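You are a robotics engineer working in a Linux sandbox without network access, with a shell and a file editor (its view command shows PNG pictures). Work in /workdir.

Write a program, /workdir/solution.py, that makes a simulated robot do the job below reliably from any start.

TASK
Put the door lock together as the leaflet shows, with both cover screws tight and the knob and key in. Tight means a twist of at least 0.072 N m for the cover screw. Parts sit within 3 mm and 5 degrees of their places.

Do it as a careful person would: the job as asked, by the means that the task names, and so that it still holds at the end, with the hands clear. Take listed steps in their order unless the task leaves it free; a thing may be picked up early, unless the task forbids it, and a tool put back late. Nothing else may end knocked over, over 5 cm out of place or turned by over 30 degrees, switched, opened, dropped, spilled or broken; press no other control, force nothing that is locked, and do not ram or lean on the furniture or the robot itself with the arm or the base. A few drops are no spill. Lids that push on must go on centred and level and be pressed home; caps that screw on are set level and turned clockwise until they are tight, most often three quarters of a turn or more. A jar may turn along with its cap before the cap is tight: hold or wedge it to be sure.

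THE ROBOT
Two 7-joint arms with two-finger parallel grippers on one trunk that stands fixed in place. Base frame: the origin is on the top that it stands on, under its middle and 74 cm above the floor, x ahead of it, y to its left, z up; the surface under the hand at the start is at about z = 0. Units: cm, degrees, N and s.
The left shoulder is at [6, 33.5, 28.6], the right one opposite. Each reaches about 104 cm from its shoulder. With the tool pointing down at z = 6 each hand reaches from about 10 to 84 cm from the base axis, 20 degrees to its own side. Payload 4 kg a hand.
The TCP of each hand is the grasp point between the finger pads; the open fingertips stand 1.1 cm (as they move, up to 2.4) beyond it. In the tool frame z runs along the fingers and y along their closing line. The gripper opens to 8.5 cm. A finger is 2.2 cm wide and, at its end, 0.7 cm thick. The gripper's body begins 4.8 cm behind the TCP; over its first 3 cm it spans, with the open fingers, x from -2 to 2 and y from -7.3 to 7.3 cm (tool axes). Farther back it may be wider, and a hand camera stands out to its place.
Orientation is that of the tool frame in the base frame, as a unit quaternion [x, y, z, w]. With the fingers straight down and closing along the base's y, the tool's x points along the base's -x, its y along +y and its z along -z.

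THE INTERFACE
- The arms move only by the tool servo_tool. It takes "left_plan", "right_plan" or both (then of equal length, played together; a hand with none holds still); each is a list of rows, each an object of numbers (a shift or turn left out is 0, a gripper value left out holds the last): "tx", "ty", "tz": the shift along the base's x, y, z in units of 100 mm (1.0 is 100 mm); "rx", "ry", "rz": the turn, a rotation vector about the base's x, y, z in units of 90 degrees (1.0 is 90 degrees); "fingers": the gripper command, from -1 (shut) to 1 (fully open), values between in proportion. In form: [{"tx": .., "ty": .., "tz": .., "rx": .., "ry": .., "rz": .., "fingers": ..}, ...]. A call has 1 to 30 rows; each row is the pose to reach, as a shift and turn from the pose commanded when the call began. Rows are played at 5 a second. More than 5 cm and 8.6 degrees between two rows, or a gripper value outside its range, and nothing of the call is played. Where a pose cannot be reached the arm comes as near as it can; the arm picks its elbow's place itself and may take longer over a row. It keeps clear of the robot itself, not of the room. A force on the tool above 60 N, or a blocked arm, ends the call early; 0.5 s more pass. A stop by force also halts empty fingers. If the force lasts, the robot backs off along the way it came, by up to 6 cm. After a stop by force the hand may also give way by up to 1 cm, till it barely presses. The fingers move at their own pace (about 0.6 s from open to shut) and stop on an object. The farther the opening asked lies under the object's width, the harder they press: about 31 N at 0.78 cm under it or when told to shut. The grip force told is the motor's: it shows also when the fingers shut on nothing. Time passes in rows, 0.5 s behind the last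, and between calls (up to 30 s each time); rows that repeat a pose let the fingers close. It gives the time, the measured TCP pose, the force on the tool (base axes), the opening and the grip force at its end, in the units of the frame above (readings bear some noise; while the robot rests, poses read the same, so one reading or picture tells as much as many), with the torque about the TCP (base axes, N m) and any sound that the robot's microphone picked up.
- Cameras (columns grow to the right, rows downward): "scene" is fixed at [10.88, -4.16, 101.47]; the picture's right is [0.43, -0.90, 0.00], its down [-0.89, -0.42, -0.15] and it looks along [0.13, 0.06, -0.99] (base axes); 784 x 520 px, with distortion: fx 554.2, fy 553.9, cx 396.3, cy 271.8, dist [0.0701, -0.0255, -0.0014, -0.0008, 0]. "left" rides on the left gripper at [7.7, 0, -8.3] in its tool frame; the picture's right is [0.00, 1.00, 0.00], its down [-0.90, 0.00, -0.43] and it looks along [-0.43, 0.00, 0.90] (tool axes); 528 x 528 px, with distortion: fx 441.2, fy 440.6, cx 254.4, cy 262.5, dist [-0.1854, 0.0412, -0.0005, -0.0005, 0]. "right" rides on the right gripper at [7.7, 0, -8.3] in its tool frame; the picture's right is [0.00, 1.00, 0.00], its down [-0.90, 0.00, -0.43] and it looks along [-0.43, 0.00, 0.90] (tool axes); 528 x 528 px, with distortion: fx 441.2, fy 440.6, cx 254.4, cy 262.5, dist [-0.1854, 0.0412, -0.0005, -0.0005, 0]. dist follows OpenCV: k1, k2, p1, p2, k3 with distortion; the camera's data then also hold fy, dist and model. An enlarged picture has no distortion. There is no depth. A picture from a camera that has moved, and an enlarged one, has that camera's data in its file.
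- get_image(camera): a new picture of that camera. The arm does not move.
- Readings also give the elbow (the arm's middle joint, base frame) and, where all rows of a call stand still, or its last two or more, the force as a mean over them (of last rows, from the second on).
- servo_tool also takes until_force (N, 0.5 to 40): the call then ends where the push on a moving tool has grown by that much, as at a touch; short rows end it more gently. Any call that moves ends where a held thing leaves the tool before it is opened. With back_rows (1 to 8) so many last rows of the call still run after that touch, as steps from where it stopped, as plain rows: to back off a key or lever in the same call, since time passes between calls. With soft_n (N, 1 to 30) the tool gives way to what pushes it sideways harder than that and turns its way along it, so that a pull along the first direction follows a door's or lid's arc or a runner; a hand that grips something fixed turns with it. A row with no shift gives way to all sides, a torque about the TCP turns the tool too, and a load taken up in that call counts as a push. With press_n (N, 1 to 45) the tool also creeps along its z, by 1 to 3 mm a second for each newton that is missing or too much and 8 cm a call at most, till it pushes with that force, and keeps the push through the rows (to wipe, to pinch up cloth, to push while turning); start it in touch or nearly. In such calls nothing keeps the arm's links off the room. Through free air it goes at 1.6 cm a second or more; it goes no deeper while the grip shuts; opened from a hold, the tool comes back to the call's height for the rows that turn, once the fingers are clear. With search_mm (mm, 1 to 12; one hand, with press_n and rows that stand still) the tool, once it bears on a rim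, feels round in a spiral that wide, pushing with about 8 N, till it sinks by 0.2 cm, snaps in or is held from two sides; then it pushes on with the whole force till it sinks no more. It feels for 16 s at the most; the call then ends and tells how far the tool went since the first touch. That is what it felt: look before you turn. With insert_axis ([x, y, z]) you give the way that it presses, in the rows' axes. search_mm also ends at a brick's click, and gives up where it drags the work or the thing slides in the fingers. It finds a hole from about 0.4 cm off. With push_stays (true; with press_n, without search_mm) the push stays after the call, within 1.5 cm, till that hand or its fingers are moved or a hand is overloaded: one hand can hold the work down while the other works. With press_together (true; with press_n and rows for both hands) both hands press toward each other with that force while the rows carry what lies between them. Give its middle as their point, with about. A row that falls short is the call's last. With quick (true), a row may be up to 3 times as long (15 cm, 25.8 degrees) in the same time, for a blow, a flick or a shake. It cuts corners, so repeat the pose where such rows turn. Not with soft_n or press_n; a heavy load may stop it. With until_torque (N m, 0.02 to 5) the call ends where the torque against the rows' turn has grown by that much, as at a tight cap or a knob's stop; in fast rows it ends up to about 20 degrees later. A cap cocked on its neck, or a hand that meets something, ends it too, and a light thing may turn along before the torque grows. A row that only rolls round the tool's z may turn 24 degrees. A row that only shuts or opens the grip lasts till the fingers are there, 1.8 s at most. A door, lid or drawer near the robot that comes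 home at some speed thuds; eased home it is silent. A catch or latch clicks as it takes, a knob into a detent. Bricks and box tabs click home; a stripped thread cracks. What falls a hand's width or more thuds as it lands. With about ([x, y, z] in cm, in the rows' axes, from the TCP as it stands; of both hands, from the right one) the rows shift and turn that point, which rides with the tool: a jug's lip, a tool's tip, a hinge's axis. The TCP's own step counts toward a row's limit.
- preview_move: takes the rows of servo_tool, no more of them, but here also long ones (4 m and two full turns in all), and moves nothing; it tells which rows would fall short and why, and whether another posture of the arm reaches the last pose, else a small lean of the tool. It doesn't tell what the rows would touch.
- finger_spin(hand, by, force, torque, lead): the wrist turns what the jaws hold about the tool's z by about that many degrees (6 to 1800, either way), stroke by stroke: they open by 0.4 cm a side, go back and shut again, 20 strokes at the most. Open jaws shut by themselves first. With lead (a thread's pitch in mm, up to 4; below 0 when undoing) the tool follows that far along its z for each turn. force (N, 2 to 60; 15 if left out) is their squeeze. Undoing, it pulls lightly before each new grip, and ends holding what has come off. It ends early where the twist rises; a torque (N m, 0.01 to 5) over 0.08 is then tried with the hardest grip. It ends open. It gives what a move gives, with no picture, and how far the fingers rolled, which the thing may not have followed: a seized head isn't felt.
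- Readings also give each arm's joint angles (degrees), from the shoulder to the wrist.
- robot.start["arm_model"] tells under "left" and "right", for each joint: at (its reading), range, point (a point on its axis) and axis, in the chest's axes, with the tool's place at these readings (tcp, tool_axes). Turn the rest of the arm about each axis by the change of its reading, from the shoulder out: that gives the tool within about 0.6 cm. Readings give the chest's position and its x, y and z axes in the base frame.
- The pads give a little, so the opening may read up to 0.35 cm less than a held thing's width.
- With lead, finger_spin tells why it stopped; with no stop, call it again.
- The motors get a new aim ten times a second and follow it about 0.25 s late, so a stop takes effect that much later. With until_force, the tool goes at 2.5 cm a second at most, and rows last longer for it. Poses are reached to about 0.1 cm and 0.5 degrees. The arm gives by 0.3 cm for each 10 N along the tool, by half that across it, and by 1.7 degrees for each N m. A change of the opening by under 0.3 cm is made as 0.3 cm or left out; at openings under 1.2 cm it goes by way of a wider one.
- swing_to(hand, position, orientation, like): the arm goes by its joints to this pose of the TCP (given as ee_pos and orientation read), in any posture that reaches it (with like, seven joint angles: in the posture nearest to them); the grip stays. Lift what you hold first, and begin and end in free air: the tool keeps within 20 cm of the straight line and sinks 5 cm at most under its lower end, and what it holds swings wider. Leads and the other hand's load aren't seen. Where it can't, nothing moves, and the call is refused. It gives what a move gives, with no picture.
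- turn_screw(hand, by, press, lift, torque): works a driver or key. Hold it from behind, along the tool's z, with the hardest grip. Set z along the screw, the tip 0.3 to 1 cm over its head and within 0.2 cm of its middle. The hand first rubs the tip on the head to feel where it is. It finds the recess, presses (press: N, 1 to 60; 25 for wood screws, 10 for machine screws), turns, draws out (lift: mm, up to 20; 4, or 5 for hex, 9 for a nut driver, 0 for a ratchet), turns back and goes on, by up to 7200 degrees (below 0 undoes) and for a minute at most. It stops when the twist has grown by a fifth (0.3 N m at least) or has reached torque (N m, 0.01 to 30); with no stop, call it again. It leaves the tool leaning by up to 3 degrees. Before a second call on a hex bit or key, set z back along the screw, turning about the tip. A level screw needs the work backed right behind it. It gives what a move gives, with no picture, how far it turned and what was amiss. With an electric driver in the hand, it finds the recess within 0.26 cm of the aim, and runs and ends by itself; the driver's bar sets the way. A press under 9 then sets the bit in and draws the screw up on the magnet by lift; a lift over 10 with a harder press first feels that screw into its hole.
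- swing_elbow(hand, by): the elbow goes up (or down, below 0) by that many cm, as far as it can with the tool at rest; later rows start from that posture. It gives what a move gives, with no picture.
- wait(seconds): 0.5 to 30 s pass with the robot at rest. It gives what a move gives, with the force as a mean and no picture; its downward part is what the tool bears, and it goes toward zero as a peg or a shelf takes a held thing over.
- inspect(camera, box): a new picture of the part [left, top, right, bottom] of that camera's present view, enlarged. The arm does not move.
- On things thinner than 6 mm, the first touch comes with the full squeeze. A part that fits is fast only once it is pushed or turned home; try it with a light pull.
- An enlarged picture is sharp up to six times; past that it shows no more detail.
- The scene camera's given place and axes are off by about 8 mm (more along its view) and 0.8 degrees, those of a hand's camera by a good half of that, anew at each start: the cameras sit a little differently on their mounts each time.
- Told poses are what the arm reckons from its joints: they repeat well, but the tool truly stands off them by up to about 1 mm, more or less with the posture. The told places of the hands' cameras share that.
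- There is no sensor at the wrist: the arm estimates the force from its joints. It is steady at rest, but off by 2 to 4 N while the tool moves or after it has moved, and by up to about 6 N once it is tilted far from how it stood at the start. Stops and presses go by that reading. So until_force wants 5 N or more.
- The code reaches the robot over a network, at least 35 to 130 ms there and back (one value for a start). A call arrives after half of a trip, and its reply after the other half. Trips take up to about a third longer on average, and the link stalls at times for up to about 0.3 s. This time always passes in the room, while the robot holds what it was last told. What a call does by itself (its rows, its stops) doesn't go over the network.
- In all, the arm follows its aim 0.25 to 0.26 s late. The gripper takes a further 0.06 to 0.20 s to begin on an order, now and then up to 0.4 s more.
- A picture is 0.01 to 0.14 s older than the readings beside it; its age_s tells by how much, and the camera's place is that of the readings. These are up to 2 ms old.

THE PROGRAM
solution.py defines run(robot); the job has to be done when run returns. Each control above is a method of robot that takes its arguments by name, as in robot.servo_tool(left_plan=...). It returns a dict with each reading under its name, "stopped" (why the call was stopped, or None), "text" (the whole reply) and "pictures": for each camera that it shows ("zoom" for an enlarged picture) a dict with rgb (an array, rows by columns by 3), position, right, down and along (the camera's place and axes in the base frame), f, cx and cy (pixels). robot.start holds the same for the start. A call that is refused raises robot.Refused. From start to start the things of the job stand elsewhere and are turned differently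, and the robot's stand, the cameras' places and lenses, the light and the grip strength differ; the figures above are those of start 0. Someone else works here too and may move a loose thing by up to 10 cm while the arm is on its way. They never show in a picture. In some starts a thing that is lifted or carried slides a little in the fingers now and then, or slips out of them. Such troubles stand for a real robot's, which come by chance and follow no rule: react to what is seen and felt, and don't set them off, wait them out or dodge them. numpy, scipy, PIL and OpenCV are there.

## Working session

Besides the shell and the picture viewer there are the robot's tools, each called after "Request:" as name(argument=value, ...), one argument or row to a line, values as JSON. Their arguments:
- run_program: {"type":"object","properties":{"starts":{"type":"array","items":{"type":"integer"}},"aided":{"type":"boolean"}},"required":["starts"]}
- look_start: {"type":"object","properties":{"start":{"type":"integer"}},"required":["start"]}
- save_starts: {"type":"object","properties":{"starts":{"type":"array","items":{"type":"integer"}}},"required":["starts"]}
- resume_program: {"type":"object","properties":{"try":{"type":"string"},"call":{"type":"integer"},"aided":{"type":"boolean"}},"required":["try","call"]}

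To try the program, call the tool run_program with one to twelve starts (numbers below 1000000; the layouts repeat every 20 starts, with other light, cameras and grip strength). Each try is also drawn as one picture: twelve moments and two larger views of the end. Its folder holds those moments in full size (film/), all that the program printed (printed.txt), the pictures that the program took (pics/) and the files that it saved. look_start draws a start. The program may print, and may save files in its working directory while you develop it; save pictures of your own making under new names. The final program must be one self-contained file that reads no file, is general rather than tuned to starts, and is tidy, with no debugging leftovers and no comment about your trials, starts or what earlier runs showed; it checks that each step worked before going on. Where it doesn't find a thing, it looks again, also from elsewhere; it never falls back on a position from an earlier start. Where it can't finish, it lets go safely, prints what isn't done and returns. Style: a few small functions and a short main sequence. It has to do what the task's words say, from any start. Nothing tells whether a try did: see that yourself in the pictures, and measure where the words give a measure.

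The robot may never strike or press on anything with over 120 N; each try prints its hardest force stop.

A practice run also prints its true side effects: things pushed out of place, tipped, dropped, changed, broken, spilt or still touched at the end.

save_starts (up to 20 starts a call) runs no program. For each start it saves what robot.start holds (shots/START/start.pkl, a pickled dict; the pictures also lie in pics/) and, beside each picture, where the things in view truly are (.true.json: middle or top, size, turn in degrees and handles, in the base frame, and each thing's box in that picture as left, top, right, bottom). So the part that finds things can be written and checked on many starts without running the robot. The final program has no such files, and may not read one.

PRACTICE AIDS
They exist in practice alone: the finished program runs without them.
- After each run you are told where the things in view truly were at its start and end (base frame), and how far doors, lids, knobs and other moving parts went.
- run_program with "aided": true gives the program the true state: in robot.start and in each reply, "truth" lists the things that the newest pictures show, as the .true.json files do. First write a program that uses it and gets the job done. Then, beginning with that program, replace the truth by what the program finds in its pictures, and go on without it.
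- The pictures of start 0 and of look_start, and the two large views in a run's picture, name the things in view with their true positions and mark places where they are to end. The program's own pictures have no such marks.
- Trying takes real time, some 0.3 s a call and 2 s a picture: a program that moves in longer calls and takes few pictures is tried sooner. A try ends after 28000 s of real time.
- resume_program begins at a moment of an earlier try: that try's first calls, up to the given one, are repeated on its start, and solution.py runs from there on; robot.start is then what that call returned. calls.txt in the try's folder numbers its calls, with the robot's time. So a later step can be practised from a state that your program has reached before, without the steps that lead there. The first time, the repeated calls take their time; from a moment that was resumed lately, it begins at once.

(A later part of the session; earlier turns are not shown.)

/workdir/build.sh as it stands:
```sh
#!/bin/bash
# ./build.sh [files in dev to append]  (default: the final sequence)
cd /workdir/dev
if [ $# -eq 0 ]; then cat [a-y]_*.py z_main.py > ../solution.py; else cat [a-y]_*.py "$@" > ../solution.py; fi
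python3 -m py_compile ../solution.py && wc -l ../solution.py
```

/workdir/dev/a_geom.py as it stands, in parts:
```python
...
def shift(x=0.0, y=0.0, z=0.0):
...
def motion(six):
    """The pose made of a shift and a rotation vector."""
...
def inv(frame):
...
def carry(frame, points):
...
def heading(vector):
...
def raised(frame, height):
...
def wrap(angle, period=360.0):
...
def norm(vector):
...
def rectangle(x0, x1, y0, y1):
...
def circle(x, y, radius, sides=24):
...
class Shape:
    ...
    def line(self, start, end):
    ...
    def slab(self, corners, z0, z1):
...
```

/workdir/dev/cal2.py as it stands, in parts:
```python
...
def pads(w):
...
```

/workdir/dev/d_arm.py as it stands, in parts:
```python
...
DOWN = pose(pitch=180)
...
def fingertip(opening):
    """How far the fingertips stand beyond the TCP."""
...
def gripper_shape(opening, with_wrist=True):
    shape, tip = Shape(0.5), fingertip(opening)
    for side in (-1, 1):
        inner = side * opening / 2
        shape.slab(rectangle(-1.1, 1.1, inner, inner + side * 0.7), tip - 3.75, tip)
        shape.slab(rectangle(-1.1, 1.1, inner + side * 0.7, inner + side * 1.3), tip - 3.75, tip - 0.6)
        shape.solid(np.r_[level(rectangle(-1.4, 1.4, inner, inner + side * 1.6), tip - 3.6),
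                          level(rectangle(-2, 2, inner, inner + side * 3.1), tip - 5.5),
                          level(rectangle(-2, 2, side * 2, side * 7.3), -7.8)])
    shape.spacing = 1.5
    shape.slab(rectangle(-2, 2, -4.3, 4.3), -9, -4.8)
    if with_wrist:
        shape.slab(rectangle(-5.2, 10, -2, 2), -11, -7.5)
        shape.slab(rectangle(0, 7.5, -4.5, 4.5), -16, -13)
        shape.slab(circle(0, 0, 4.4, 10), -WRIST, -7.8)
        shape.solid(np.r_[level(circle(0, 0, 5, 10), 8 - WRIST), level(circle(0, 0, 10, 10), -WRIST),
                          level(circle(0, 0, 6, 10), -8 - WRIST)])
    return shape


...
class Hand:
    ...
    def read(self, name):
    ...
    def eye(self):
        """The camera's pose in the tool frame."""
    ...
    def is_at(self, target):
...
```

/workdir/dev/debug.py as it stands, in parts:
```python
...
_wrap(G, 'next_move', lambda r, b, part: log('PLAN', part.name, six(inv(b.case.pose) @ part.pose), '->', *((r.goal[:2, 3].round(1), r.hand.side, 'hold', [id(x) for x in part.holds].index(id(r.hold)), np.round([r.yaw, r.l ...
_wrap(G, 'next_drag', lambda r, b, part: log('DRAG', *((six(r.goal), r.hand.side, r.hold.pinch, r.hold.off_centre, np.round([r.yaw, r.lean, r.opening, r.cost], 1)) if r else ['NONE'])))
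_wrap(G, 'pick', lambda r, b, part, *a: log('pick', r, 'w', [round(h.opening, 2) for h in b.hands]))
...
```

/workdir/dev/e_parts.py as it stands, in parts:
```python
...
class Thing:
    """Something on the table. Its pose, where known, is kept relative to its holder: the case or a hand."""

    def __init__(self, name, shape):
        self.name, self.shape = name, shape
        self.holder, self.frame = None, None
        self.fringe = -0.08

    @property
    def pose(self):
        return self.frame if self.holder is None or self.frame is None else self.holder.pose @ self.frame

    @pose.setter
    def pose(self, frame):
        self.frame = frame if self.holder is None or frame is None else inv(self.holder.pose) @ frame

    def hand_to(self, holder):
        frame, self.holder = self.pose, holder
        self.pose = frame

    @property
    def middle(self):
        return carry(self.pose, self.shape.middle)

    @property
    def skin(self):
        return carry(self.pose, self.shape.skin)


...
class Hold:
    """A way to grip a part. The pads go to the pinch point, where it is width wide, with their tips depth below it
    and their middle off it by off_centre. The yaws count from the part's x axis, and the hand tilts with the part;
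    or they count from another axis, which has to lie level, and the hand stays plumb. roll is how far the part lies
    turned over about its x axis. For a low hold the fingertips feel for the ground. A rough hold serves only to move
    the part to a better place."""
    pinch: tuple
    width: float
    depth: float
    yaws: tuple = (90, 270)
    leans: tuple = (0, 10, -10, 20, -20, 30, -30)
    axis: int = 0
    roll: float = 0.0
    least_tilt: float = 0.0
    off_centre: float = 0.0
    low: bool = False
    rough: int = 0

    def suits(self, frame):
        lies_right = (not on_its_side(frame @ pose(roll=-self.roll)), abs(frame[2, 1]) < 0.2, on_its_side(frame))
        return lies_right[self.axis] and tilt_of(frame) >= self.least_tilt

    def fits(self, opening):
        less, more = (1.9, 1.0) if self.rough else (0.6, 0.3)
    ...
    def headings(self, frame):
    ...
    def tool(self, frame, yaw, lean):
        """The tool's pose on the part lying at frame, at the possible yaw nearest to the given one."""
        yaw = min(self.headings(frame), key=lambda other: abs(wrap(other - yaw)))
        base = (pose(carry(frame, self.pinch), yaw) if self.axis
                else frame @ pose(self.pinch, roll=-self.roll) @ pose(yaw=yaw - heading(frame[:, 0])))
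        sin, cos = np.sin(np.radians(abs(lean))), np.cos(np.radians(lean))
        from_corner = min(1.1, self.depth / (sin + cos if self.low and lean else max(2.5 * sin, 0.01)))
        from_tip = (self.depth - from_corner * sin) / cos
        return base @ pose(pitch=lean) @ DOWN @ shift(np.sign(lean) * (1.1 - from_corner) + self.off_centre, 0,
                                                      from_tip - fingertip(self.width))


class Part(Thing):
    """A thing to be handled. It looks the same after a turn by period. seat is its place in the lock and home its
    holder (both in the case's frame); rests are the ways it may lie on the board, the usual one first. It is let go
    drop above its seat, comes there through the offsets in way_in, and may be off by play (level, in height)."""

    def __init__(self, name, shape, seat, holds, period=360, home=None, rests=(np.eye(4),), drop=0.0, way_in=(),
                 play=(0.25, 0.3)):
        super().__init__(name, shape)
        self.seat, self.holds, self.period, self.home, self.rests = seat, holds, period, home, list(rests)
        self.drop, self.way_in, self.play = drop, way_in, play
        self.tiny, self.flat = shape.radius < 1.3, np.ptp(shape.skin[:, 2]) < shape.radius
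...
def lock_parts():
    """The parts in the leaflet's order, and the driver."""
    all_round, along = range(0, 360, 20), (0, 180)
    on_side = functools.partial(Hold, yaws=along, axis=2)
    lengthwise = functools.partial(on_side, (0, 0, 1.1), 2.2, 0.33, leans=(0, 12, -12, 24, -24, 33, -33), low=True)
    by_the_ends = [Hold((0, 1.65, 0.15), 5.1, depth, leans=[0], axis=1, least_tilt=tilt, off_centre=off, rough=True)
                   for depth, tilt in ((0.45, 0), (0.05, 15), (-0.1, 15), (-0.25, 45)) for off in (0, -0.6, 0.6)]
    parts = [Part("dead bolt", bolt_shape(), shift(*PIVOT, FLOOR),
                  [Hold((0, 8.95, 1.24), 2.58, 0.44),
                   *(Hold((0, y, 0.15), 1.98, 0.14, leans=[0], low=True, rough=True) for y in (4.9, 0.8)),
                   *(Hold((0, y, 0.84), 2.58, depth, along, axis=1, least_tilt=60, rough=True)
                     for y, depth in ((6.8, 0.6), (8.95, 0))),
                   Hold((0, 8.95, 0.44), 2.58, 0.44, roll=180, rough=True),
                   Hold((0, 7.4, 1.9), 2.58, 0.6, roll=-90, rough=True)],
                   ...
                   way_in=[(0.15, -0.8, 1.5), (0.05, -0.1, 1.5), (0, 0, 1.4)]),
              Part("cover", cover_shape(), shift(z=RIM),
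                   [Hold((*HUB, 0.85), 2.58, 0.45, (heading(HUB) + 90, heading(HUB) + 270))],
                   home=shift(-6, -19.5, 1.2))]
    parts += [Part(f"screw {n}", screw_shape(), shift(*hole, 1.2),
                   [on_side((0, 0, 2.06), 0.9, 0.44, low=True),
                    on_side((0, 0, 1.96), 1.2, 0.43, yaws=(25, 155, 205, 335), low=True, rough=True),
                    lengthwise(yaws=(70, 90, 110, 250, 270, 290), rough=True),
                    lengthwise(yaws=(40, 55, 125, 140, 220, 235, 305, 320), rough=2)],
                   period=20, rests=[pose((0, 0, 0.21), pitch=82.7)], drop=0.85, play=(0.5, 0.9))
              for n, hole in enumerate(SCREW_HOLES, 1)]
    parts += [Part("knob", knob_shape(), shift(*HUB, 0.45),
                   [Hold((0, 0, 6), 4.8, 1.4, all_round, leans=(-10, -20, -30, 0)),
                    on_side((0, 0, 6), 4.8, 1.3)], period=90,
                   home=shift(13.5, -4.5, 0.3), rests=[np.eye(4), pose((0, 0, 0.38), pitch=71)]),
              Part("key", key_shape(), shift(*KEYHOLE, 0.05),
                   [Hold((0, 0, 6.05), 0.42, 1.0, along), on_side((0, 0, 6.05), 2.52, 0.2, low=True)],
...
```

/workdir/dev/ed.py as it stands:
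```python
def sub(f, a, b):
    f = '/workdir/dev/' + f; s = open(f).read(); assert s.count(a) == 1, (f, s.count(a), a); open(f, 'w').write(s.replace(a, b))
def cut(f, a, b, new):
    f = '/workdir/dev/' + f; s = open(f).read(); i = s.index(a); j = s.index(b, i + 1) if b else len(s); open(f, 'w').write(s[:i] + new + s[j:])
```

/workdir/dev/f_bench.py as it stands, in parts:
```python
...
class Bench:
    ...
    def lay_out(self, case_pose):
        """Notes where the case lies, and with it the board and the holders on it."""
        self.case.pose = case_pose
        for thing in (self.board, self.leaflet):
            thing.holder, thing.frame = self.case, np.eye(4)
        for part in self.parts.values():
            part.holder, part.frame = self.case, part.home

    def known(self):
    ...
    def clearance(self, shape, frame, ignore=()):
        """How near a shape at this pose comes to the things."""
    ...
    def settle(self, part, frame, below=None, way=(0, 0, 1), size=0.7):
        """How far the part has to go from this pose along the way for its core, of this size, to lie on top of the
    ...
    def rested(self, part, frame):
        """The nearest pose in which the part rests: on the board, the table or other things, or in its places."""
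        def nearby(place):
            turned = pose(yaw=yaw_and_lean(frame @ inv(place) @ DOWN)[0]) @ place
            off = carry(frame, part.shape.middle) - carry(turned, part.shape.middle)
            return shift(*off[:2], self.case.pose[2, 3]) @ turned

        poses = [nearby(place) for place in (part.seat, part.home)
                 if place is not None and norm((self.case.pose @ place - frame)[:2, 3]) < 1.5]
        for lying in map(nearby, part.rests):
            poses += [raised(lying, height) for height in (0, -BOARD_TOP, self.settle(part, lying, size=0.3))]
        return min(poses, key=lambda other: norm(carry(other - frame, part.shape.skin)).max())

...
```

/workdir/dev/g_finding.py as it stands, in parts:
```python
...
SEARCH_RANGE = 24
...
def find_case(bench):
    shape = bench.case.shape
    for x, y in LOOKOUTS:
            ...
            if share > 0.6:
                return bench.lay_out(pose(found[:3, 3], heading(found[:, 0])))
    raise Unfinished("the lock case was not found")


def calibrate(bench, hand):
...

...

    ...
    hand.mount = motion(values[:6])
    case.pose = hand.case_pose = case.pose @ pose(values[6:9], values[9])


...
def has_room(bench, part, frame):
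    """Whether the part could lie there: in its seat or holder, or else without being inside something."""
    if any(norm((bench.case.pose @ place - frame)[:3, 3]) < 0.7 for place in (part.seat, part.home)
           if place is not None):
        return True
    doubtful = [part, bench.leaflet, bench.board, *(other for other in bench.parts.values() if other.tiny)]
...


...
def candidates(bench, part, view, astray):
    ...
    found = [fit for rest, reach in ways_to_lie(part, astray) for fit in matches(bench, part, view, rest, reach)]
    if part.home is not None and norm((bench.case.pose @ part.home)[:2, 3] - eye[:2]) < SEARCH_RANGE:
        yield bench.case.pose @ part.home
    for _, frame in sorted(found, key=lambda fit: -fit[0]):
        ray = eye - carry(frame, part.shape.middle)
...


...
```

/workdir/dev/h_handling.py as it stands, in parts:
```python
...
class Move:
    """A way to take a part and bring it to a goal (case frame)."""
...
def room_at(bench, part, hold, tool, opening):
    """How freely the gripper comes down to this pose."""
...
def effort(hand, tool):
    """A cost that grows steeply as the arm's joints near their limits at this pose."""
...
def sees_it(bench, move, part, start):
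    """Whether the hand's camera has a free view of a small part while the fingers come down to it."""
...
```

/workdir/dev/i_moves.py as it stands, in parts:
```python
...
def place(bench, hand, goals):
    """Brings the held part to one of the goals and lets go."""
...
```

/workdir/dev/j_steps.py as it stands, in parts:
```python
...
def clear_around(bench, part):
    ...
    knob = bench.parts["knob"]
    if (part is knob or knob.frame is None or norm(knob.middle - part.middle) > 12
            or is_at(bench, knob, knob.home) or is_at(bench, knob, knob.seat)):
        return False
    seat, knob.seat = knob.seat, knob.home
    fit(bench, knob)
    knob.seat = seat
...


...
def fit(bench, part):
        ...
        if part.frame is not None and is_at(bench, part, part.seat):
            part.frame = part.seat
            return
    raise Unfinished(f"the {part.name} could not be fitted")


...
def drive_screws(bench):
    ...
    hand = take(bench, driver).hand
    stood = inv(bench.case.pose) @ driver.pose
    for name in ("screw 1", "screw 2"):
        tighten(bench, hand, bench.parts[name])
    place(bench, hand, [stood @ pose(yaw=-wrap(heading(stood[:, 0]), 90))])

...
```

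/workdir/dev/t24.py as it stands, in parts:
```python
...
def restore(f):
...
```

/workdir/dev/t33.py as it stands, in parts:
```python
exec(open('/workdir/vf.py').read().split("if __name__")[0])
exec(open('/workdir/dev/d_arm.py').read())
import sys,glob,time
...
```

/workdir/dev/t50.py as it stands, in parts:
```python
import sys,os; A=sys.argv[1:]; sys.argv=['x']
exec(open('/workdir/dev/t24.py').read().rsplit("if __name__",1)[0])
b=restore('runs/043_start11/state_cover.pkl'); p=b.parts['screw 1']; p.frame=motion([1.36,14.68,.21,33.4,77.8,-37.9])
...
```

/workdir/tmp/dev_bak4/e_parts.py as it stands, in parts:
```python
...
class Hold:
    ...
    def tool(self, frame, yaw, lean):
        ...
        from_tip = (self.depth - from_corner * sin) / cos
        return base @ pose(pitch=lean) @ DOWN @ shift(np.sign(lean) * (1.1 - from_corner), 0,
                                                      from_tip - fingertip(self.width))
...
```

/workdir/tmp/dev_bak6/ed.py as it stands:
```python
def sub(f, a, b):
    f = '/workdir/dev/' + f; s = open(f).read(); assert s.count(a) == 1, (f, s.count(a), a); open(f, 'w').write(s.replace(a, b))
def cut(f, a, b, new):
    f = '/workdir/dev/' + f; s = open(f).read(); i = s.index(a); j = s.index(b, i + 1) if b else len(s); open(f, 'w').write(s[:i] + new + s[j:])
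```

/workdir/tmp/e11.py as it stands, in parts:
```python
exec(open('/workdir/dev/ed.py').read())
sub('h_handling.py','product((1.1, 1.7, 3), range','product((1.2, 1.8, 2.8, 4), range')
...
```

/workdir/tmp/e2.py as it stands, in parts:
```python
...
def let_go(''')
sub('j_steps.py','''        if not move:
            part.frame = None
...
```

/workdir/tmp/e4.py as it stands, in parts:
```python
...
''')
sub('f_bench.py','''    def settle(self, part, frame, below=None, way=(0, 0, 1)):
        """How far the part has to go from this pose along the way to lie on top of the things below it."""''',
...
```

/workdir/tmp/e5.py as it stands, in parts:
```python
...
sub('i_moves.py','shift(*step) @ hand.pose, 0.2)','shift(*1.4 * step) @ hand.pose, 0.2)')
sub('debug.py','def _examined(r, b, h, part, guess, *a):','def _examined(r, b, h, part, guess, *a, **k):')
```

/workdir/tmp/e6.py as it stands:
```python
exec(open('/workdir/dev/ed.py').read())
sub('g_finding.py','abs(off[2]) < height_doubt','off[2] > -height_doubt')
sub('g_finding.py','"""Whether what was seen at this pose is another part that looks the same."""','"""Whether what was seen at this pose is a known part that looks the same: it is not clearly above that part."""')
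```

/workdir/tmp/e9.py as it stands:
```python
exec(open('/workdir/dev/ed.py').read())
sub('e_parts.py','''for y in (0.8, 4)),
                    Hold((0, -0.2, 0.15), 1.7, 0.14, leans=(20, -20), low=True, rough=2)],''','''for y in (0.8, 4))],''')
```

View /workdir/runs/043_start11/film/08_634s.png

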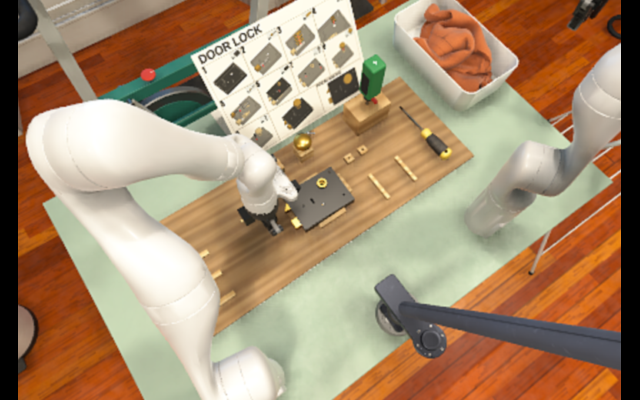

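```bash
cd /workdir; python3 - <<'EOF'
exec(open('/workdir/dev/ed.py').read())
sub('d_arm.py','shape.slab(rectangle(-5.2, 10, -2, 2), -11, -7.5)','shape.slab(rectangle(-5.7, 10, -2, 2), -12, -7.5)')
sub('f_bench.py','''        self.case.pose = case_pose
        for thing in (self.board, self.leaflet):
            thing.holder, thing.frame = self.case, np.eye(4)
        for part in self.parts.values():
            part.holder, part.frame = self.case, part.home
''','''        self.case.pose = self.board.pose = case_pose
        self.leaflet.holder, self.leaflet.frame = self.board, np.eye(4)
        for part in self.parts.values():
            part.holder, part.frame = self.board, part.home

    def places_of(self, part):
        """The poses of the part in its seat and in its holder, if it has one."""
        return [thing.pose @ place for thing, place in ((self.case, part.seat), (self.board, part.home))
                if place is not None]
''')
sub('f_bench.py','''        poses = [nearby(place) for place in (part.seat, part.home)
                 if place is not None and norm((self.case.pose @ place - frame)[:2, 3]) < 1.5]
''','''        poses = [nearby(inv(self.case.pose) @ place) for place in self.places_of(part)
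                 if norm((place - frame)[:2, 3]) < 1.5]
''')
sub('g_finding.py','''    if any(norm((bench.case.pose @ place - frame)[:3, 3]) < 0.7 for place in (part.seat, part.home)
           if place is not None):
''','''    if any(norm((place - frame)[:3, 3]) < 1 for place in bench.places_of(part)):
''')
sub('g_finding.py','''    if part.home is not None and norm((bench.case.pose @ part.home)[:2, 3] - eye[:2]) < SEARCH_RANGE:
        yield bench.case.pose @ part.home
''','''    yield from (home for home in bench.places_of(part)[1:] if norm(home[:2, 3] - eye[:2]) < SEARCH_RANGE)
''')
sub('g_finding.py','''    case.pose = hand.case_pose = case.pose @ pose(values[6:9], values[9])''','''    case.pose = bench.board.pose = hand.case_pose = case.pose @ pose(values[6:9], values[9])''')
sub('j_steps.py','''    if (part is knob or knob.frame is None or norm(knob.middle - part.middle) > 12
            or is_at(bench, knob, knob.home) or is_at(bench, knob, knob.seat)):
        return False
    seat, knob.seat = knob.seat, knob.home
''','''    if (part is knob or knob.frame is None or norm(knob.middle - part.middle) > 12
            or any(norm((place - knob.pose)[:3, 3]) < 1 for place in bench.places_of(knob))):
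        return False
    seat, knob.seat = knob.seat, inv(bench.case.pose) @ bench.board.pose @ knob.home
''')
sub('j_steps.py','''            part.frame = part.seat
            return''','''            part.holder, part.frame = bench.case, part.seat
            return''')
sub('j_steps.py','''    stood = inv(bench.case.pose) @ driver.pose
''','''    stood = driver.pose @ pose(yaw=-wrap(heading((inv(bench.board.pose) @ driver.pose)[:, 0]), 90))
''')
sub('j_steps.py','''[stood @ pose(yaw=-wrap(heading(stood[:, 0]), 90))])''','''[inv(bench.case.pose) @ stood])''')
sub('e_parts.py','''relative to its holder: the case or a hand."""''','''relative to its holder: the board, the case or a hand."""''')
sub('e_parts.py','''seat is its place in the lock and home its
    holder (both in the case's frame);''','''seat is its place in the case and home its
    holder on the board;''')
s=open('dev/t24.py').read()
s=s.replace("    return b\n","    if b.board.holder is not None:\n        B=b.board.pose; b.board.holder=None; b.board.pose=B\n    return b\n",1); open('dev/t24.py','w').write(s)
EOF
./build.sh; grep -n "\.home\|\.frame = \|\.frame, \|hand_to" dev/[d-j]_*.py | cut -c1-170
cat > dev/t51.py <<'EOF'
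import sys,os; A=sys.argv[1:]; sys.argv=['x']
exec(open('/workdir/dev/t24.py').read().rsplit("if __name__",1)[0])
b=restore('runs/043_start13/state_cover.pkl'); p=b.parts['screw 1']; p.frame=motion([7.85,-23.19,.17,49.3,71.7,-56])
for k,hold in enumerate(p.holds):
  for h in b.hands:
    for yaw in hold.headings(p.pose):
      for lean in hold.leans:
        T=hold.tool(p.pose,yaw,lean); e=effort(h,T); r=room_at(b,p,hold,T,hold.width+.45)
        if r>-.6 and h is b.hands[0]:
            g=gripper_shape(round(hold.width+.45,1)); 
            print(k,round(yaw),lean,'eff',[round(effort(x,T),1) for x in b.hands],'room',round(r,2),round(room_at(b,p,hold,T,hold.width-.3),2),'sees',sees_it(b,Move(0,h,hold,yaw,lean),p,p.pose),min((round(b.clearance(g,raised(T,.35),[o for o in b.things if o is not t]),2),t.name) for t in b.known() if t is not p))
EOF
python3 dev/t51.py
```

```text
1902 ../solution.py
dev/e_parts.py:10:        self.holder, self.frame = None, None
dev/e_parts.py:19:        self.frame = frame if self.holder is None or frame is None else inv(self.holder.pose) @ frame
dev/e_parts.py:21:    def hand_to(self, holder):
dev/e_parts.py:88:        self.seat, self.holds, self.period, self.home, self.rests = seat, holds, period, home, list(rests)
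dev/f_bench.py:27:        self.leaflet.holder, self.leaflet.frame = self.board, np.eye(4)
dev/f_bench.py:29:            part.holder, part.frame = self.board, part.home
dev/f_bench.py:33:        return [thing.pose @ place for thing, place in ((self.case, part.seat), (self.board, part.home))
dev/g_finding.py:218:                part.frame = None
dev/i_moves.py:42:                part.hand_to(hand)
dev/i_moves.py:43:                part.frame = shift(y=-carry(part.frame, hold.pinch)[1]) @ part.frame
dev/i_moves.py:63:        hand.load.hand_to(bench.case)
dev/i_moves.py:74:    pivot = hand.pose @ shift(*carry(part.frame, hand.hold.pinch))
dev/j_steps.py:20:    seat, knob.seat = knob.seat, inv(bench.case.pose) @ bench.board.pose @ knob.home
dev/j_steps.py:39:            part.frame = None
dev/j_steps.py:55:    part.frame = None
dev/j_steps.py:83:        part.frame = None
dev/j_steps.py:113:            part.holder, part.frame = bench.case, part.seat
dev/j_steps.py:146:    bench.parts["knob"].frame = None
2 1 -33 eff [np.float64(0.7), inf] room -0.54 -0.55 sees True (np.float64(-0.54), 'board')
```

```bash
cd /workdir; cat > dev/t52.py <<'EOF'
"""coverage of screw grips: python3 dev/t52.py state n seed"""
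import sys,os; A=sys.argv[1:]; sys.argv=['x']
exec(open('/workdir/dev/t24.py').read().rsplit("if __name__",1)[0])
b=restore(A[0]); p=b.parts['screw 1']; b.parts['screw 2'].frame=None; rng=np.random.default_rng(int(A[2])); p.holder=b.case
b.parts['knob'].holder=b.case; b.parts['knob'].frame=b.parts['knob'].home
def takeable():
    for k,hold in enumerate(p.holds):
      for yaw in hold.headings(p.pose):
        for lean in hold.leans:
            T=hold.tool(p.pose,yaw,lean); hs=[h for h in b.hands if effort(h,T)<9]
            if hs and room_at(b,p,hold,T,hold.width+.45)>-.12 and room_at(b,p,hold,T,hold.width-.3)>-.1 and sees_it(b,Move(0,hs[0],hold,yaw,lean),p,p.pose): return k
    return -1
R=[]
while len(R)<int(A[1]):
    x,y,t=rng.uniform(-13,18),rng.uniform(-33,25),rng.uniform(0,360)
    p.frame=pose((x,y,0),t)@shift(-1.1,0,0)@p.rests[0]
    if b.clearance(p.shape,raised(p.pose,.1),[p])<0.02 or b.settle(p,p.pose)>.2: continue
    R.append((x,y,t,takeable()))
R=np.array(R); print(np.unique(R[:,3],return_counts=True))
im=np.full((32*20,60*20,3),255,np.uint8); px=lambda x,y:(int((26-y)*20),int((18.5-x)*20))
for t in b.known():
    for q in carry(inv(b.case.pose),t.skin):
        if q[2]>.1: cv2.circle(im,px(*q[:2]),1,(150,150,150),-1)
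for x,y,t,k in R:
    d=1.1*np.array([np.cos(np.radians(t)),np.sin(np.radians(t))]); c=(0,0,255) if k<0 else (0,170,0) if k<4 else (255,0,0)
    cv2.line(im,px(x-d[0],y-d[1]),px(x+d[0],y+d[1]),c,2); cv2.circle(im,px(x+d[0],y+d[1]),4,c,-1)
cv2.imwrite(f'tmp/m{A[2]}.png',im)
EOF
time (python3 dev/t52.py runs/043_start13/state_cover.pkl 400 1 & python3 dev/t52.py runs/043_start11/state_cover.pkl 400 2; wait)
```

```text
(array([-1.,  0.,  1.,  2.,  3.]), array([ 16, 327,  21,  30,   6]))
(array([-1.,  0.,  1.,  2.,  3.]), array([ 17, 312,  21,  37,  13]))
real	2m37.677s
user	4m47.445s
sys	0m0.177s
```

```bash
cd /workdir; python3 -c "
import cv2,numpy as np
cv2.imwrite('tmp/m.png',cv2.resize(np.vstack([cv2.imread('tmp/m1.png'),cv2.imread('tmp/m2.png')]),None,fx=.8,fy=.8,interpolation=cv2.INTER_AREA))"
```

```text
(no output)
```

View /workdir/tmp/m.png

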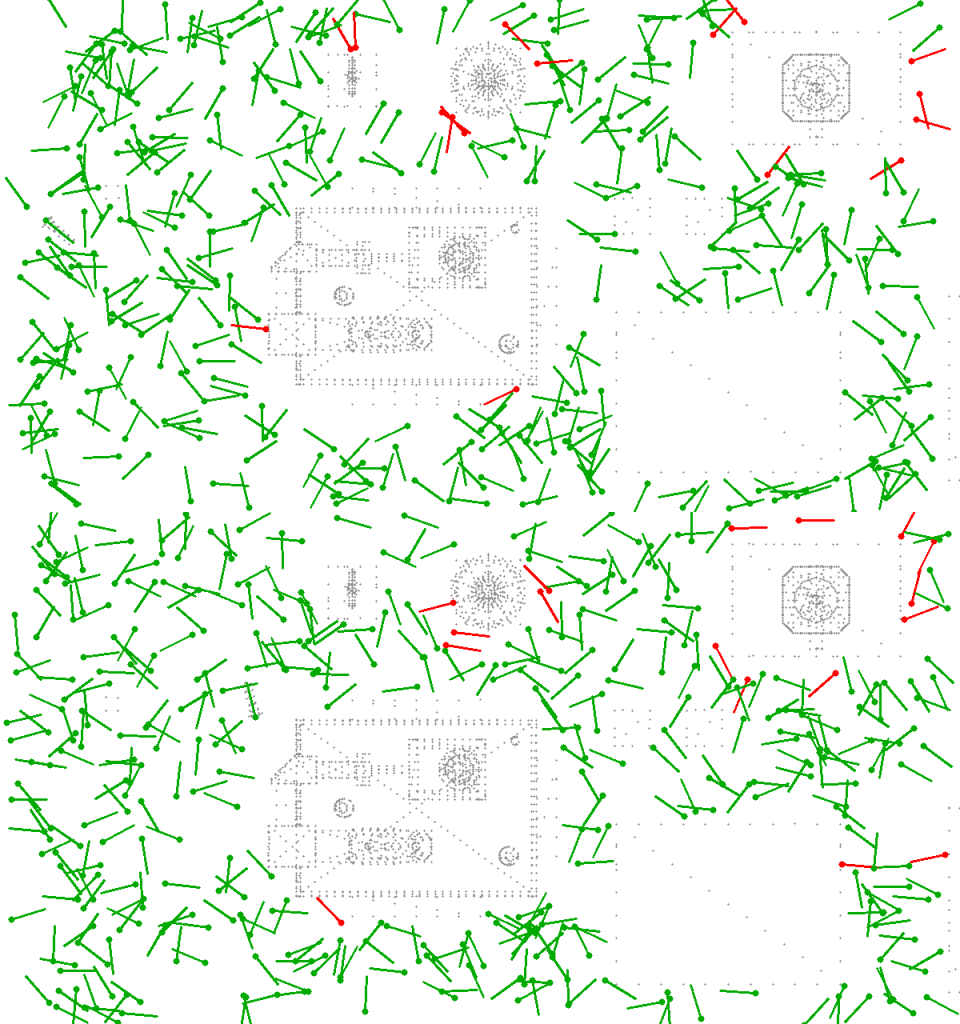

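```bash
cd /workdir; python3 - <<'EOF'
exec(open('/workdir/dev/ed.py').read())
sub('e_parts.py','''        return base @ pose(pitch=lean) @ DOWN @ shift(np.sign(lean) * (1.1 - from_corner) + self.off_centre, 0,
                                                      from_tip - fingertip(self.width))''','''        return (base @ pose(pitch=lean) @ DOWN
                @ shift(np.sign(lean) * (1.1 - from_corner), 0, from_tip - fingertip(self.width)))''')
sub('e_parts.py','''        from_corner = min(1.1, self.depth / (sin + cos if self.low and lean else max(2.5 * sin, 0.01)))
''','''        from_corner = min(1.1, self.depth / (sin + cos if self.low and lean else max(2.5 * sin, 0.01))) + self.inset
''')
sub('e_parts.py','''@ shift(np.sign(lean) * (1.1 - from_corner), 0,''','''@ shift(np.copysign(1, lean) * (1.1 - from_corner), 0,''')
sub('e_parts.py','''    off_centre: float = 0.0
''','''    inset: float = 0.0
''')
sub('e_parts.py','''with their tips depth below it
    and their middle off it by off_centre. The yaws''','''with their tips depth below it;
    inset moves it across them, away from their lower corner. The yaws''')
sub('e_parts.py','off_centre=off, rough=True','inset=off, rough=True')
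sub('e_parts.py','''                    lengthwise(yaws=(40, 55, 125, 140, 220, 235, 305, 320), rough=2)],''','''                    lengthwise(yaws=(40, 55, 125, 140, 220, 235, 305, 320), rough=2),
                    on_side((0, 0, 0.5), 0.5, 0.25, yaws=(0, 25, 155, 180, 205, 335), leans=(0, 20, -20, 33, -33),
                            low=True, rough=3),
                    *(lengthwise(yaws=range(0, 360, 15), leans=leans, inset=inset, rough=4)
                      for leans, inset in (((24, -24, 18, -18), 0.7), ((0, 8, -8), 1.2)))],''')
sub('debug.py','r.hold.off_centre','r.hold.inset')
EOF
sed -n '38,76p' dev/e_parts.py
```

```text
@dataclasses.dataclass
class Hold:
    """A way to grip a part. The pads go to the pinch point, where it is width wide, with their tips depth below it;
    inset moves it across them, away from their lower corner. The yaws count from the part's x axis, and the hand tilts with the part;
    or they count from another axis, which has to lie level, and the hand stays plumb. roll is how far the part lies
    turned over about its x axis. For a low hold the fingertips feel for the ground. A rough hold serves only to move
    the part to a better place."""
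    pinch: tuple
    width: float
    depth: float
    yaws: tuple = (90, 270)
    leans: tuple = (0, 10, -10, 20, -20, 30, -30)
    axis: int = 0
    roll: float = 0.0
    least_tilt: float = 0.0
    inset: float = 0.0
    low: bool = False
    rough: int = 0

    def suits(self, frame):
        lies_right = (not on_its_side(frame @ pose(roll=-self.roll)), abs(frame[2, 1]) < 0.2, on_its_side(frame))
        return lies_right[self.axis] and tilt_of(frame) >= self.least_tilt

    def fits(self, opening):
        less, more = (1.9, 1.0) if self.rough else (0.6, 0.3)
        return max(0.12, self.width - less) < opening < self.width + more

    def headings(self, frame):
        return heading(frame[:, self.axis]) + np.array(self.yaws)

    def tool(self, frame, yaw, lean):
        """The tool's pose on the part lying at frame, at the possible yaw nearest to the given one."""
        yaw = min(self.headings(frame), key=lambda other: abs(wrap(other - yaw)))
        base = (pose(carry(frame, self.pinch), yaw) if self.axis
                else frame @ pose(self.pinch, roll=-self.roll) @ pose(yaw=yaw - heading(frame[:, 0])))
        sin, cos = np.sin(np.radians(abs(lean))), np.cos(np.radians(lean))
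        from_corner = min(1.1, self.depth / (sin + cos if self.low and lean else max(2.5 * sin, 0.01))) + self.inset
        from_tip = (self.depth - from_corner * sin) / cos
        return (base @ pose(pitch=lean) @ DOWN
```

```bash
cd /workdir; python3 - <<'EOF'
exec(open('/workdir/dev/ed.py').read())
sub('e_parts.py','''                    *(lengthwise(yaws=range(0, 360, 15), leans=leans, inset=inset, rough=4)
                      for leans, inset in (((24, -24, 18, -18), 0.7), ((0, 8, -8), 1.2)))],''','''                    *(lengthwise(yaws=all_round, leans=leans, inset=inset, rough=4)
                      for leans, inset in (([0], 0.7), ([10, -10], 1.3), ([22, -22], 0.75)))],''')
cut('e_parts.py','''    """A way to grip a part.''','''    pinch: tuple''','''    """A way to grip a part. The pads go to the pinch point, where it is width wide, with their tips depth below it;
    inset moves that point across the pads. The yaws count from the part's x axis, and the hand tilts with the part;
    or they count from another axis, which has to lie level, and the hand stays plumb. roll is how far the part lies
    turned over about its x axis. For a low hold the fingertips feel for the ground. A rough hold serves only to move
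    the part to a better place."""
''')
EOF
sed -n '38,48p' dev/e_parts.py; ./build.sh; sed -i 's/R.append((x,y,t,takeable()))/if b.clearance(p.shape,raised(p.pose,.9),[p,b.leaflet])>.85 and b.clearance(p.shape,raised(p.pose,3),[p,b.leaflet])>1.6: continue\n    R.append((x,y,t,takeable()))/' dev/t52.py
time (python3 dev/t52.py runs/043_start13/state_cover.pkl 100 1 & python3 dev/t52.py runs/043_start11/state_cover.pkl 100 2; wait); python3 -c "
import cv2,numpy as np
cv2.imwrite('tmp/m.png',cv2.resize(np.vstack([cv2.imread('tmp/m1.png'),cv2.imread('tmp/m2.png')]),None,fx=.8,fy=.8,interpolation=cv2.INTER_AREA))"
```

```text
@dataclasses.dataclass
class Hold:
    """A way to grip a part. The pads go to the pinch point, where it is width wide, with their tips depth below it;
    inset moves that point across the pads. The yaws count from the part's x axis, and the hand tilts with the part;
    or they count from another axis, which has to lie level, and the hand stays plumb. roll is how far the part lies
    turned over about its x axis. For a low hold the fingertips feel for the ground. A rough hold serves only to move
    the part to a better place."""
    pinch: tuple
    width: float
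    depth: float
    yaws: tuple = (90, 270)
1906 ../solution.py
(array([-1.,  0.,  1.,  2.,  3.,  4.,  6.]), array([ 1, 49, 17, 19,  4,  5,  5]))
(array([-1.,  0.,  1.,  2.,  3.,  4.,  6.]), array([ 3, 40, 12, 23, 12,  4,  6]))
real	2m6.722s
user	3m38.281s
sys	0m0.187s
```

```bash
cd /workdir; cat dev/exp15.py dev/exp11.py; awk '/===== finding/{f=1} /===== deadbolt/{f=0} f' runs/043_start19/log.txt | grep -v -E " reg |STOP" | cut -c1-135 | awk '!/creep -0/' | head -70
```

```text
"""dev only: go on with a part of unknown place; env file part.txt = name, x, y (case frame) of where to look first"""
def run(robot):
    b, done = begin(robot)
    name, x, y = open('/workdir/part.txt').read().strip().split(',')
    for t in b.things:
        if t.name[:5] == 'lever' and t.frame is not None and t.frame[1, 3] < 1: t.frame = t.seat
    part = b.parts[name]; part.frame = None
    Counter.n = int(open('/workdir/call.txt').read())
    try:
        look_for(b, part, places_around(b, carry(b.case.pose, (float(x), float(y), 0))))
        fit(b, part); save(b, name.replace(' ', '')); print('done')
    except (Unfinished, Dropped) as e:
        print('unfinished', repr(e)); log('unfinished', 'x', repr(e))

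def run(robot):
    b, done = begin(robot)
    steps = [(n.replace(' ', ''), f) for n, f in job(b)]
    if done: steps = steps[[n for n, _ in steps].index(done) + 1:]
    try:
        for n, f in steps:
            f(); save(b, n)
        print('all done')
    except (Unfinished, Dropped) as e:
        print('unfinished', n, repr(e)); log('unfinished', n, repr(e)); return
    for h in b.hands: b.park(h)
[51] ===== findingtheparts t 101.0
[51] PLAN dead bolt -19.20 5.80 -1.32 | -1.2 -0.3 -12.7 -> [-2.4  0. ] right hold 0 [257.6   0.    3.5   1.5]
[58] examine dead bolt r 0.45 (4: 0.92) 0.49 -19.15 5.40 -1.26 | -1.6 -0.3 -12.8 0.92
[60] examine dead bolt r 0.65 (4: 0.91) 0.90 -19.16 5.34 -1.21 | -1.8 -0.4 -12.9 0.91
[62] creep 1.81 True left [-0.05 -0.01 -0.11] F [-2.5 -0.5  1.6]
[63] shut 2.61 45.2
[63] pick True w [8.52, 2.61]
[67] measure 0.71 0.75 hand -0.02 -0.02 0.01 | 0.0 1.3 -0.1  off 0.08 -0.04 4.18 | -0.3 1.3 -0.0 w 2.61
[70] measure 0.72 0.72 hand 0.03 -0.03 -0.01 | 0.1 0.4 0.1  off -0.07 0.03 2.52 | 0.2 0.5 -0.2 w 2.61
[72] creep 2.70 False left [ 0.02 -0.    1.66] F [-1.8  0.4  0.1]
[74] creep 2.07 False left [ 0.03 -0.02  1.62] F [-1.2 -0.7  0.4]
[76] creep 1.93 False left [0.03 0.04 1.59] F [-2.1  0.5  4.2]
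[78] creep 1.87 False left [ 0.05 -0.05  1.43] F [-2.5  0.8  0.6]
[80] creep 1.68 False left [-0.05  0.02  1.37] F [ 0.  -1.4 -0.6]
[82] creep 1.68 False left [0.02 0.01 1.31] F [-2.3 -0.8  1.4]
[84] creep 1.57 False left [0.02 0.02 0.99] F [-2.5 -1.5  0.7]
[86] creep 1.34 False left [-0.04 -0.03  0.91] F [-1.5 -0.7  0.5]
[88] creep 1.21 False left [0.06 0.03 0.7 ] F [-0.8 -0.6  0.1]
[90] measure 0.42 (56: 0.95) 0.38 hand -0.04 0.41 2.02 | -10.5 -1.1 -0.4  off -0.10 0.31 2.61 | -10.7 -1.1 -0.4 w 2.61
[95] measure 0.95 0.94 hand -0.04 0.08 -0.23 | 1.9 0.3 -0.2  off -0.04 -0.03 3.73 | 2.2 -0.0 -0.5 w 2.61
[98] measure 0.96 0.96 hand -0.02 -0.04 0.39 | -2.4 0.1 -0.0  off -0.02 0.06 3.07 | -2.3 0.1 -0.1 w 2.61
[100] creep 2.74 False left [0.   0.   1.53] F [-2.1 -0.7  1.5]
[102] creep 1.96 False left [0.   0.   1.68] F [-1.9  0.2 -0.3]
[104] creep 1.93 False left [-0.05  0.02  1.62] F [-2.1 -2.3 -0.5]
[106] creep 1.96 False left [ 0.11 -0.05  1.64] F [ 0.8 -1.4  0.3]
[108] creep 1.94 False left [-0.06  0.11  1.61] F [-1.4  2.4 -0.5]
[110] creep 1.92 False left [ 0.02 -0.14  1.59] F [-2.4  0.   0.1]
[112] creep 1.93 False left [-0.03  0.14  1.67] F [-2.   1.7  1.6]
[114] creep 1.90 False left [-0.02 -0.11  1.67] F [-2.7 -2.4  0.1]
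[116] creep 1.95 False left [0.09 0.12 1.68] F [-0.7  0.7 -1.2]
[118] measure 0.94 0.94 hand 0.03 0.04 0.02 | -0.1 -0.1 0.1  off -0.01 0.08 1.50 | 0.2 -0.2 0.4 w 2.61
[123] measure 0.94 0.94 hand -0.00 0.01 -0.02 | 0.2 0.1 -0.1  off -0.09 -0.03 4.18 | 0.0 0.2 -0.4 w 2.61
[126] measure 0.94 0.94 hand -0.00 0.00 0.03 | -0.1 -0.0 -0.0  off -0.01 0.01 2.61 | -0.1 0.2 -0.5 w 2.61
[128] creep 2.71 False left [-0.06  0.02  2.1 ] F [-0.2 -0.9  5.2]
[130] creep 2.48 False left [0.04 0.05 1.64] F [-1.1  0.6  1.7]
[132] creep 1.94 False left [-0.06 -0.01  1.71] F [-1.8  0.4  1.8]
[134] creep 2.00 False left [0.03 0.   1.6 ] F [0.2 0.8 0.4]
[136] creep 1.96 False left [-0.    0.05  1.6 ] F [0.1 1.7 4. ]
[138] creep 1.91 False left [-0.05 -0.13  1.67] F [-2.3 -0.2  1.2]
[140] creep 1.96 False left [0.   0.1  1.58] F [-2.3  0.1  5.8]
[142] creep 1.87 False left [ 0.06 -0.    1.74] F [-3.1 -1.   0.1]
[144] creep 2.06 False left [0.02 0.06 1.64] F [-0.7 -0.3  2.5]
[146] measure 0.96 0.96 hand 0.01 -0.01 0.00 | -0.1 -0.1 0.0  off -0.10 0.04 1.49 | 0.0 -0.2 -0.3 w 2.61
[151] measure 0.94 0.93 hand -0.07 -0.02 -0.04 | 0.1 1.1 -0.3  off -0.02 0.03 4.07 | 0.2 0.9 -0.6 w 2.61
[154] measure 0.94 0.94 hand 0.10 0.06 0.00 | -0.0 -0.7 0.5  off 0.01 0.00 2.67 | -0.2 -0.3 0.2 w 2.61
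[156] creep 2.74 False left [0.05 0.02 1.57] F [ 0.2  0.9 -0.5]
[158] creep 1.97 False left [0.06 0.03 1.64] F [-3.8 -0.5  0.4]
[160] creep 2.03 False left [-0.08  0.01  1.6 ] F [-1.2 -0.4  1.9]
[162] creep 1.95 False left [ 0.1  -0.06  1.68] F [ 2.9  1.2 -0.3]
[164] creep 1.97 False left [-0.03  0.11  1.63] F [-1.4  2.2 -0.8]
[166] creep 1.92 False left [ 0.   -0.09  1.6 ] F [-2.1 -0.3  2.1]
[168] creep 1.91 False left [0.   0.13 1.71] F [-0.7  0.5 -1.6]
[170] creep 2.01 False left [-0.04 -0.1   1.61] F [-2.1 -0.4  0.7]
[172] creep 1.95 False left [0.13 0.06 1.65] F [ 1.   0.7 -1.1]
[174] measure 0.94 0.93 hand -0.08 0.00 0.02 | -0.1 0.5 -0.5  off -0.09 0.01 1.47 | 0.2 0.6 -0.6 w 2.61
[178] creep 2.11 False left [-0.03  0.01  0.62] F [-1.2  0.1  4.2]
[180] PLAN dead bolt -19.23 5.38 -0.99 | 0.0 0.0 -12.9 -> [-2.4  0. ] right hold 0 [257.9   0.    4.2   3.1]
[183] examine dead bolt r 0.91 (4: 0.91) 0.87 -19.13 5.27 -0.98 | -0.1 0.0 -11.7 0.91
[185] examine dead bolt r 0.87 (4: 0.91) 0.91 -19.12 5.31 -0.92 | -0.1 0.0 -11.8 0.87
[187] creep 1.56 True left [-0.05  0.01  0.  ] F [-0.8 -1.9  2.7]
[188] shut 2.61 44.4
[188] pick True w [8.52, 2.61]
[192] measure 0.87 0.88 hand 0.11 0.05 -0.08 | 0.4 -0.0 0.5  off 0.07 0.14 4.04 | 0.4 -0.4 0.1 w 2.61
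[195] measure 0.90 0.91 hand 0.04 -0.03 0.05 | -0.2 -0.0 -0.0  off 0.00 0.01 2.67 | -0.3 0.1 0.0 w 2.61
[197] creep 2.70 True left [0.   0.01 0.21] F [-1.9 -2.3  4.7]
[199] creep 0.30 True left [0.01 0.03 0.25] F [-1.  -2.7  5.8]
[201] creep 0.27 True left [0.   0.01 0.24] F [-5.1 -3.3  3.2]
[203] creep 0.38 False left [0.04 0.02 0.26] F [1.5 0.3 2.9]
[205] creep 0.60 False left [-0.02  0.09  0.3 ] F [-0.8 -0.7  1.3]
[207] creep 0.59 True left [ 0.06 -0.08  0.23] F [-1.1 -2.3  4.8]
```

```bash
cd /workdir; sed -n 1,58p dev/c_shapes.py; ls runs/043_start19/fits | grep -E "^(070|090|118|146|195)"; python3 vf.py 2 600 runs/043_start19/fits/{070,118,146,195}_me0.pkl
```

```text
# ---------------------------------------------------------------- the lock (z up; the bolts come out toward +y)

FLOOR, RIM, PIN_TOP, PLATE = 0.4, 2.3, 2.9, 0.25
PIVOT, CORNER_PIN, HUB, KEYHOLE = (-2.4, 0.0), (4.2, -6.2), (2.4, -2.7), (0.3, 1.8)
SCREW_HOLES = [(0.0, 4.5), (-3.0, -5.8)]
BOARD_TOP = 1.0
DRIVER_HOME = shift(13, -25, 0.6)


def case_shape():
    shape = Shape(0.25)
    wall = [(-5.5, -7.5), (5.5, -7.5), (5.5, 7.5), (3.38, 7.5), (3.38, 7.21), (5.21, 7.21), (5.21, -7.21),
            (-5.21, -7.21), (-5.21, 7.21), (-3.78, 7.21), (-3.78, 7.5), (-5.5, 7.5)]
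    shape.loop(wall, RIM)
    shape.path(wall[3:11], FLOOR)
    for x, y in wall:
        shape.line((x, y, FLOOR), (x, y, RIM))
    shape.prism(rectangle(-1.03, 1.43, 7.21, 7.5), FLOOR, RIM)
    for sides in [(-5.5, -5.21, -7.5, 7.5), (5.21, 5.5, -7.5, 7.5), (-5.5, 5.5, -7.5, -7.21),
                  (-5.5, -3.78, 7.21, 7.5), (3.38, 5.5, 7.21, 7.5)]:
        shape.slab(rectangle(*sides), 0, RIM)
    shape.slab(rectangle(-5.5, 5.5, -7.5, 7.5), 0, FLOOR)
    shape.ring(*HUB, 0.76, FLOOR)
    shape.ring(*KEYHOLE, 0.38, FLOOR)
    for hole in SCREW_HOLES:
        shape.post(*hole, 0.59, FLOOR, RIM, rims=[RIM])
        shape.ring(*hole, 0.265, RIM)
    for pin in (PIVOT, CORNER_PIN):
        shape.post(*pin, 0.25, FLOOR, PIN_TOP - 0.1)
        shape.ring(*pin, 0.155, PIN_TOP)
    for x in (1.42, 2.87):
        shape.prism(rectangle(x, x + 0.51, 2.95, 3.7), FLOOR, 1.65)
    return shape


def bolt_shape():
    shape = Shape(0.15)
    shape.prism(rectangle(-0.99, 0.99, -0.99, 6.3), 0, 0.3)
    shape.prism(rectangle(-1.29, 1.29, 6.3, 9.2), 0, 1.68)
    shape.ring(0, 0, 0.325, 0.3)
    shape.post(0, 3, 0.2, 0.3, 1.5, rims=[1.5])
    return shape


def pin_shape():
    """The pin on the bolt's tail."""
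    shape = Shape(0.05)
    shape.post(0, 3, 0.2, 0.3, 1.5, rims=[1.5])
    return shape


def lever_shape():
    shape = Shape(0.12)
    side = np.r_[circle(0.364, -0.5, 0.4), [(1.1, 1.4)], circle(0.7, 3.8, 0.4)]
    corners = np.r_[side, side * (-1, 1)]
    outline = corners[ConvexHull(corners).vertices]
070_me0.pkl
090_me0.pkl
118_me0.pkl
146_me0.pkl
195_me0.pkl
```

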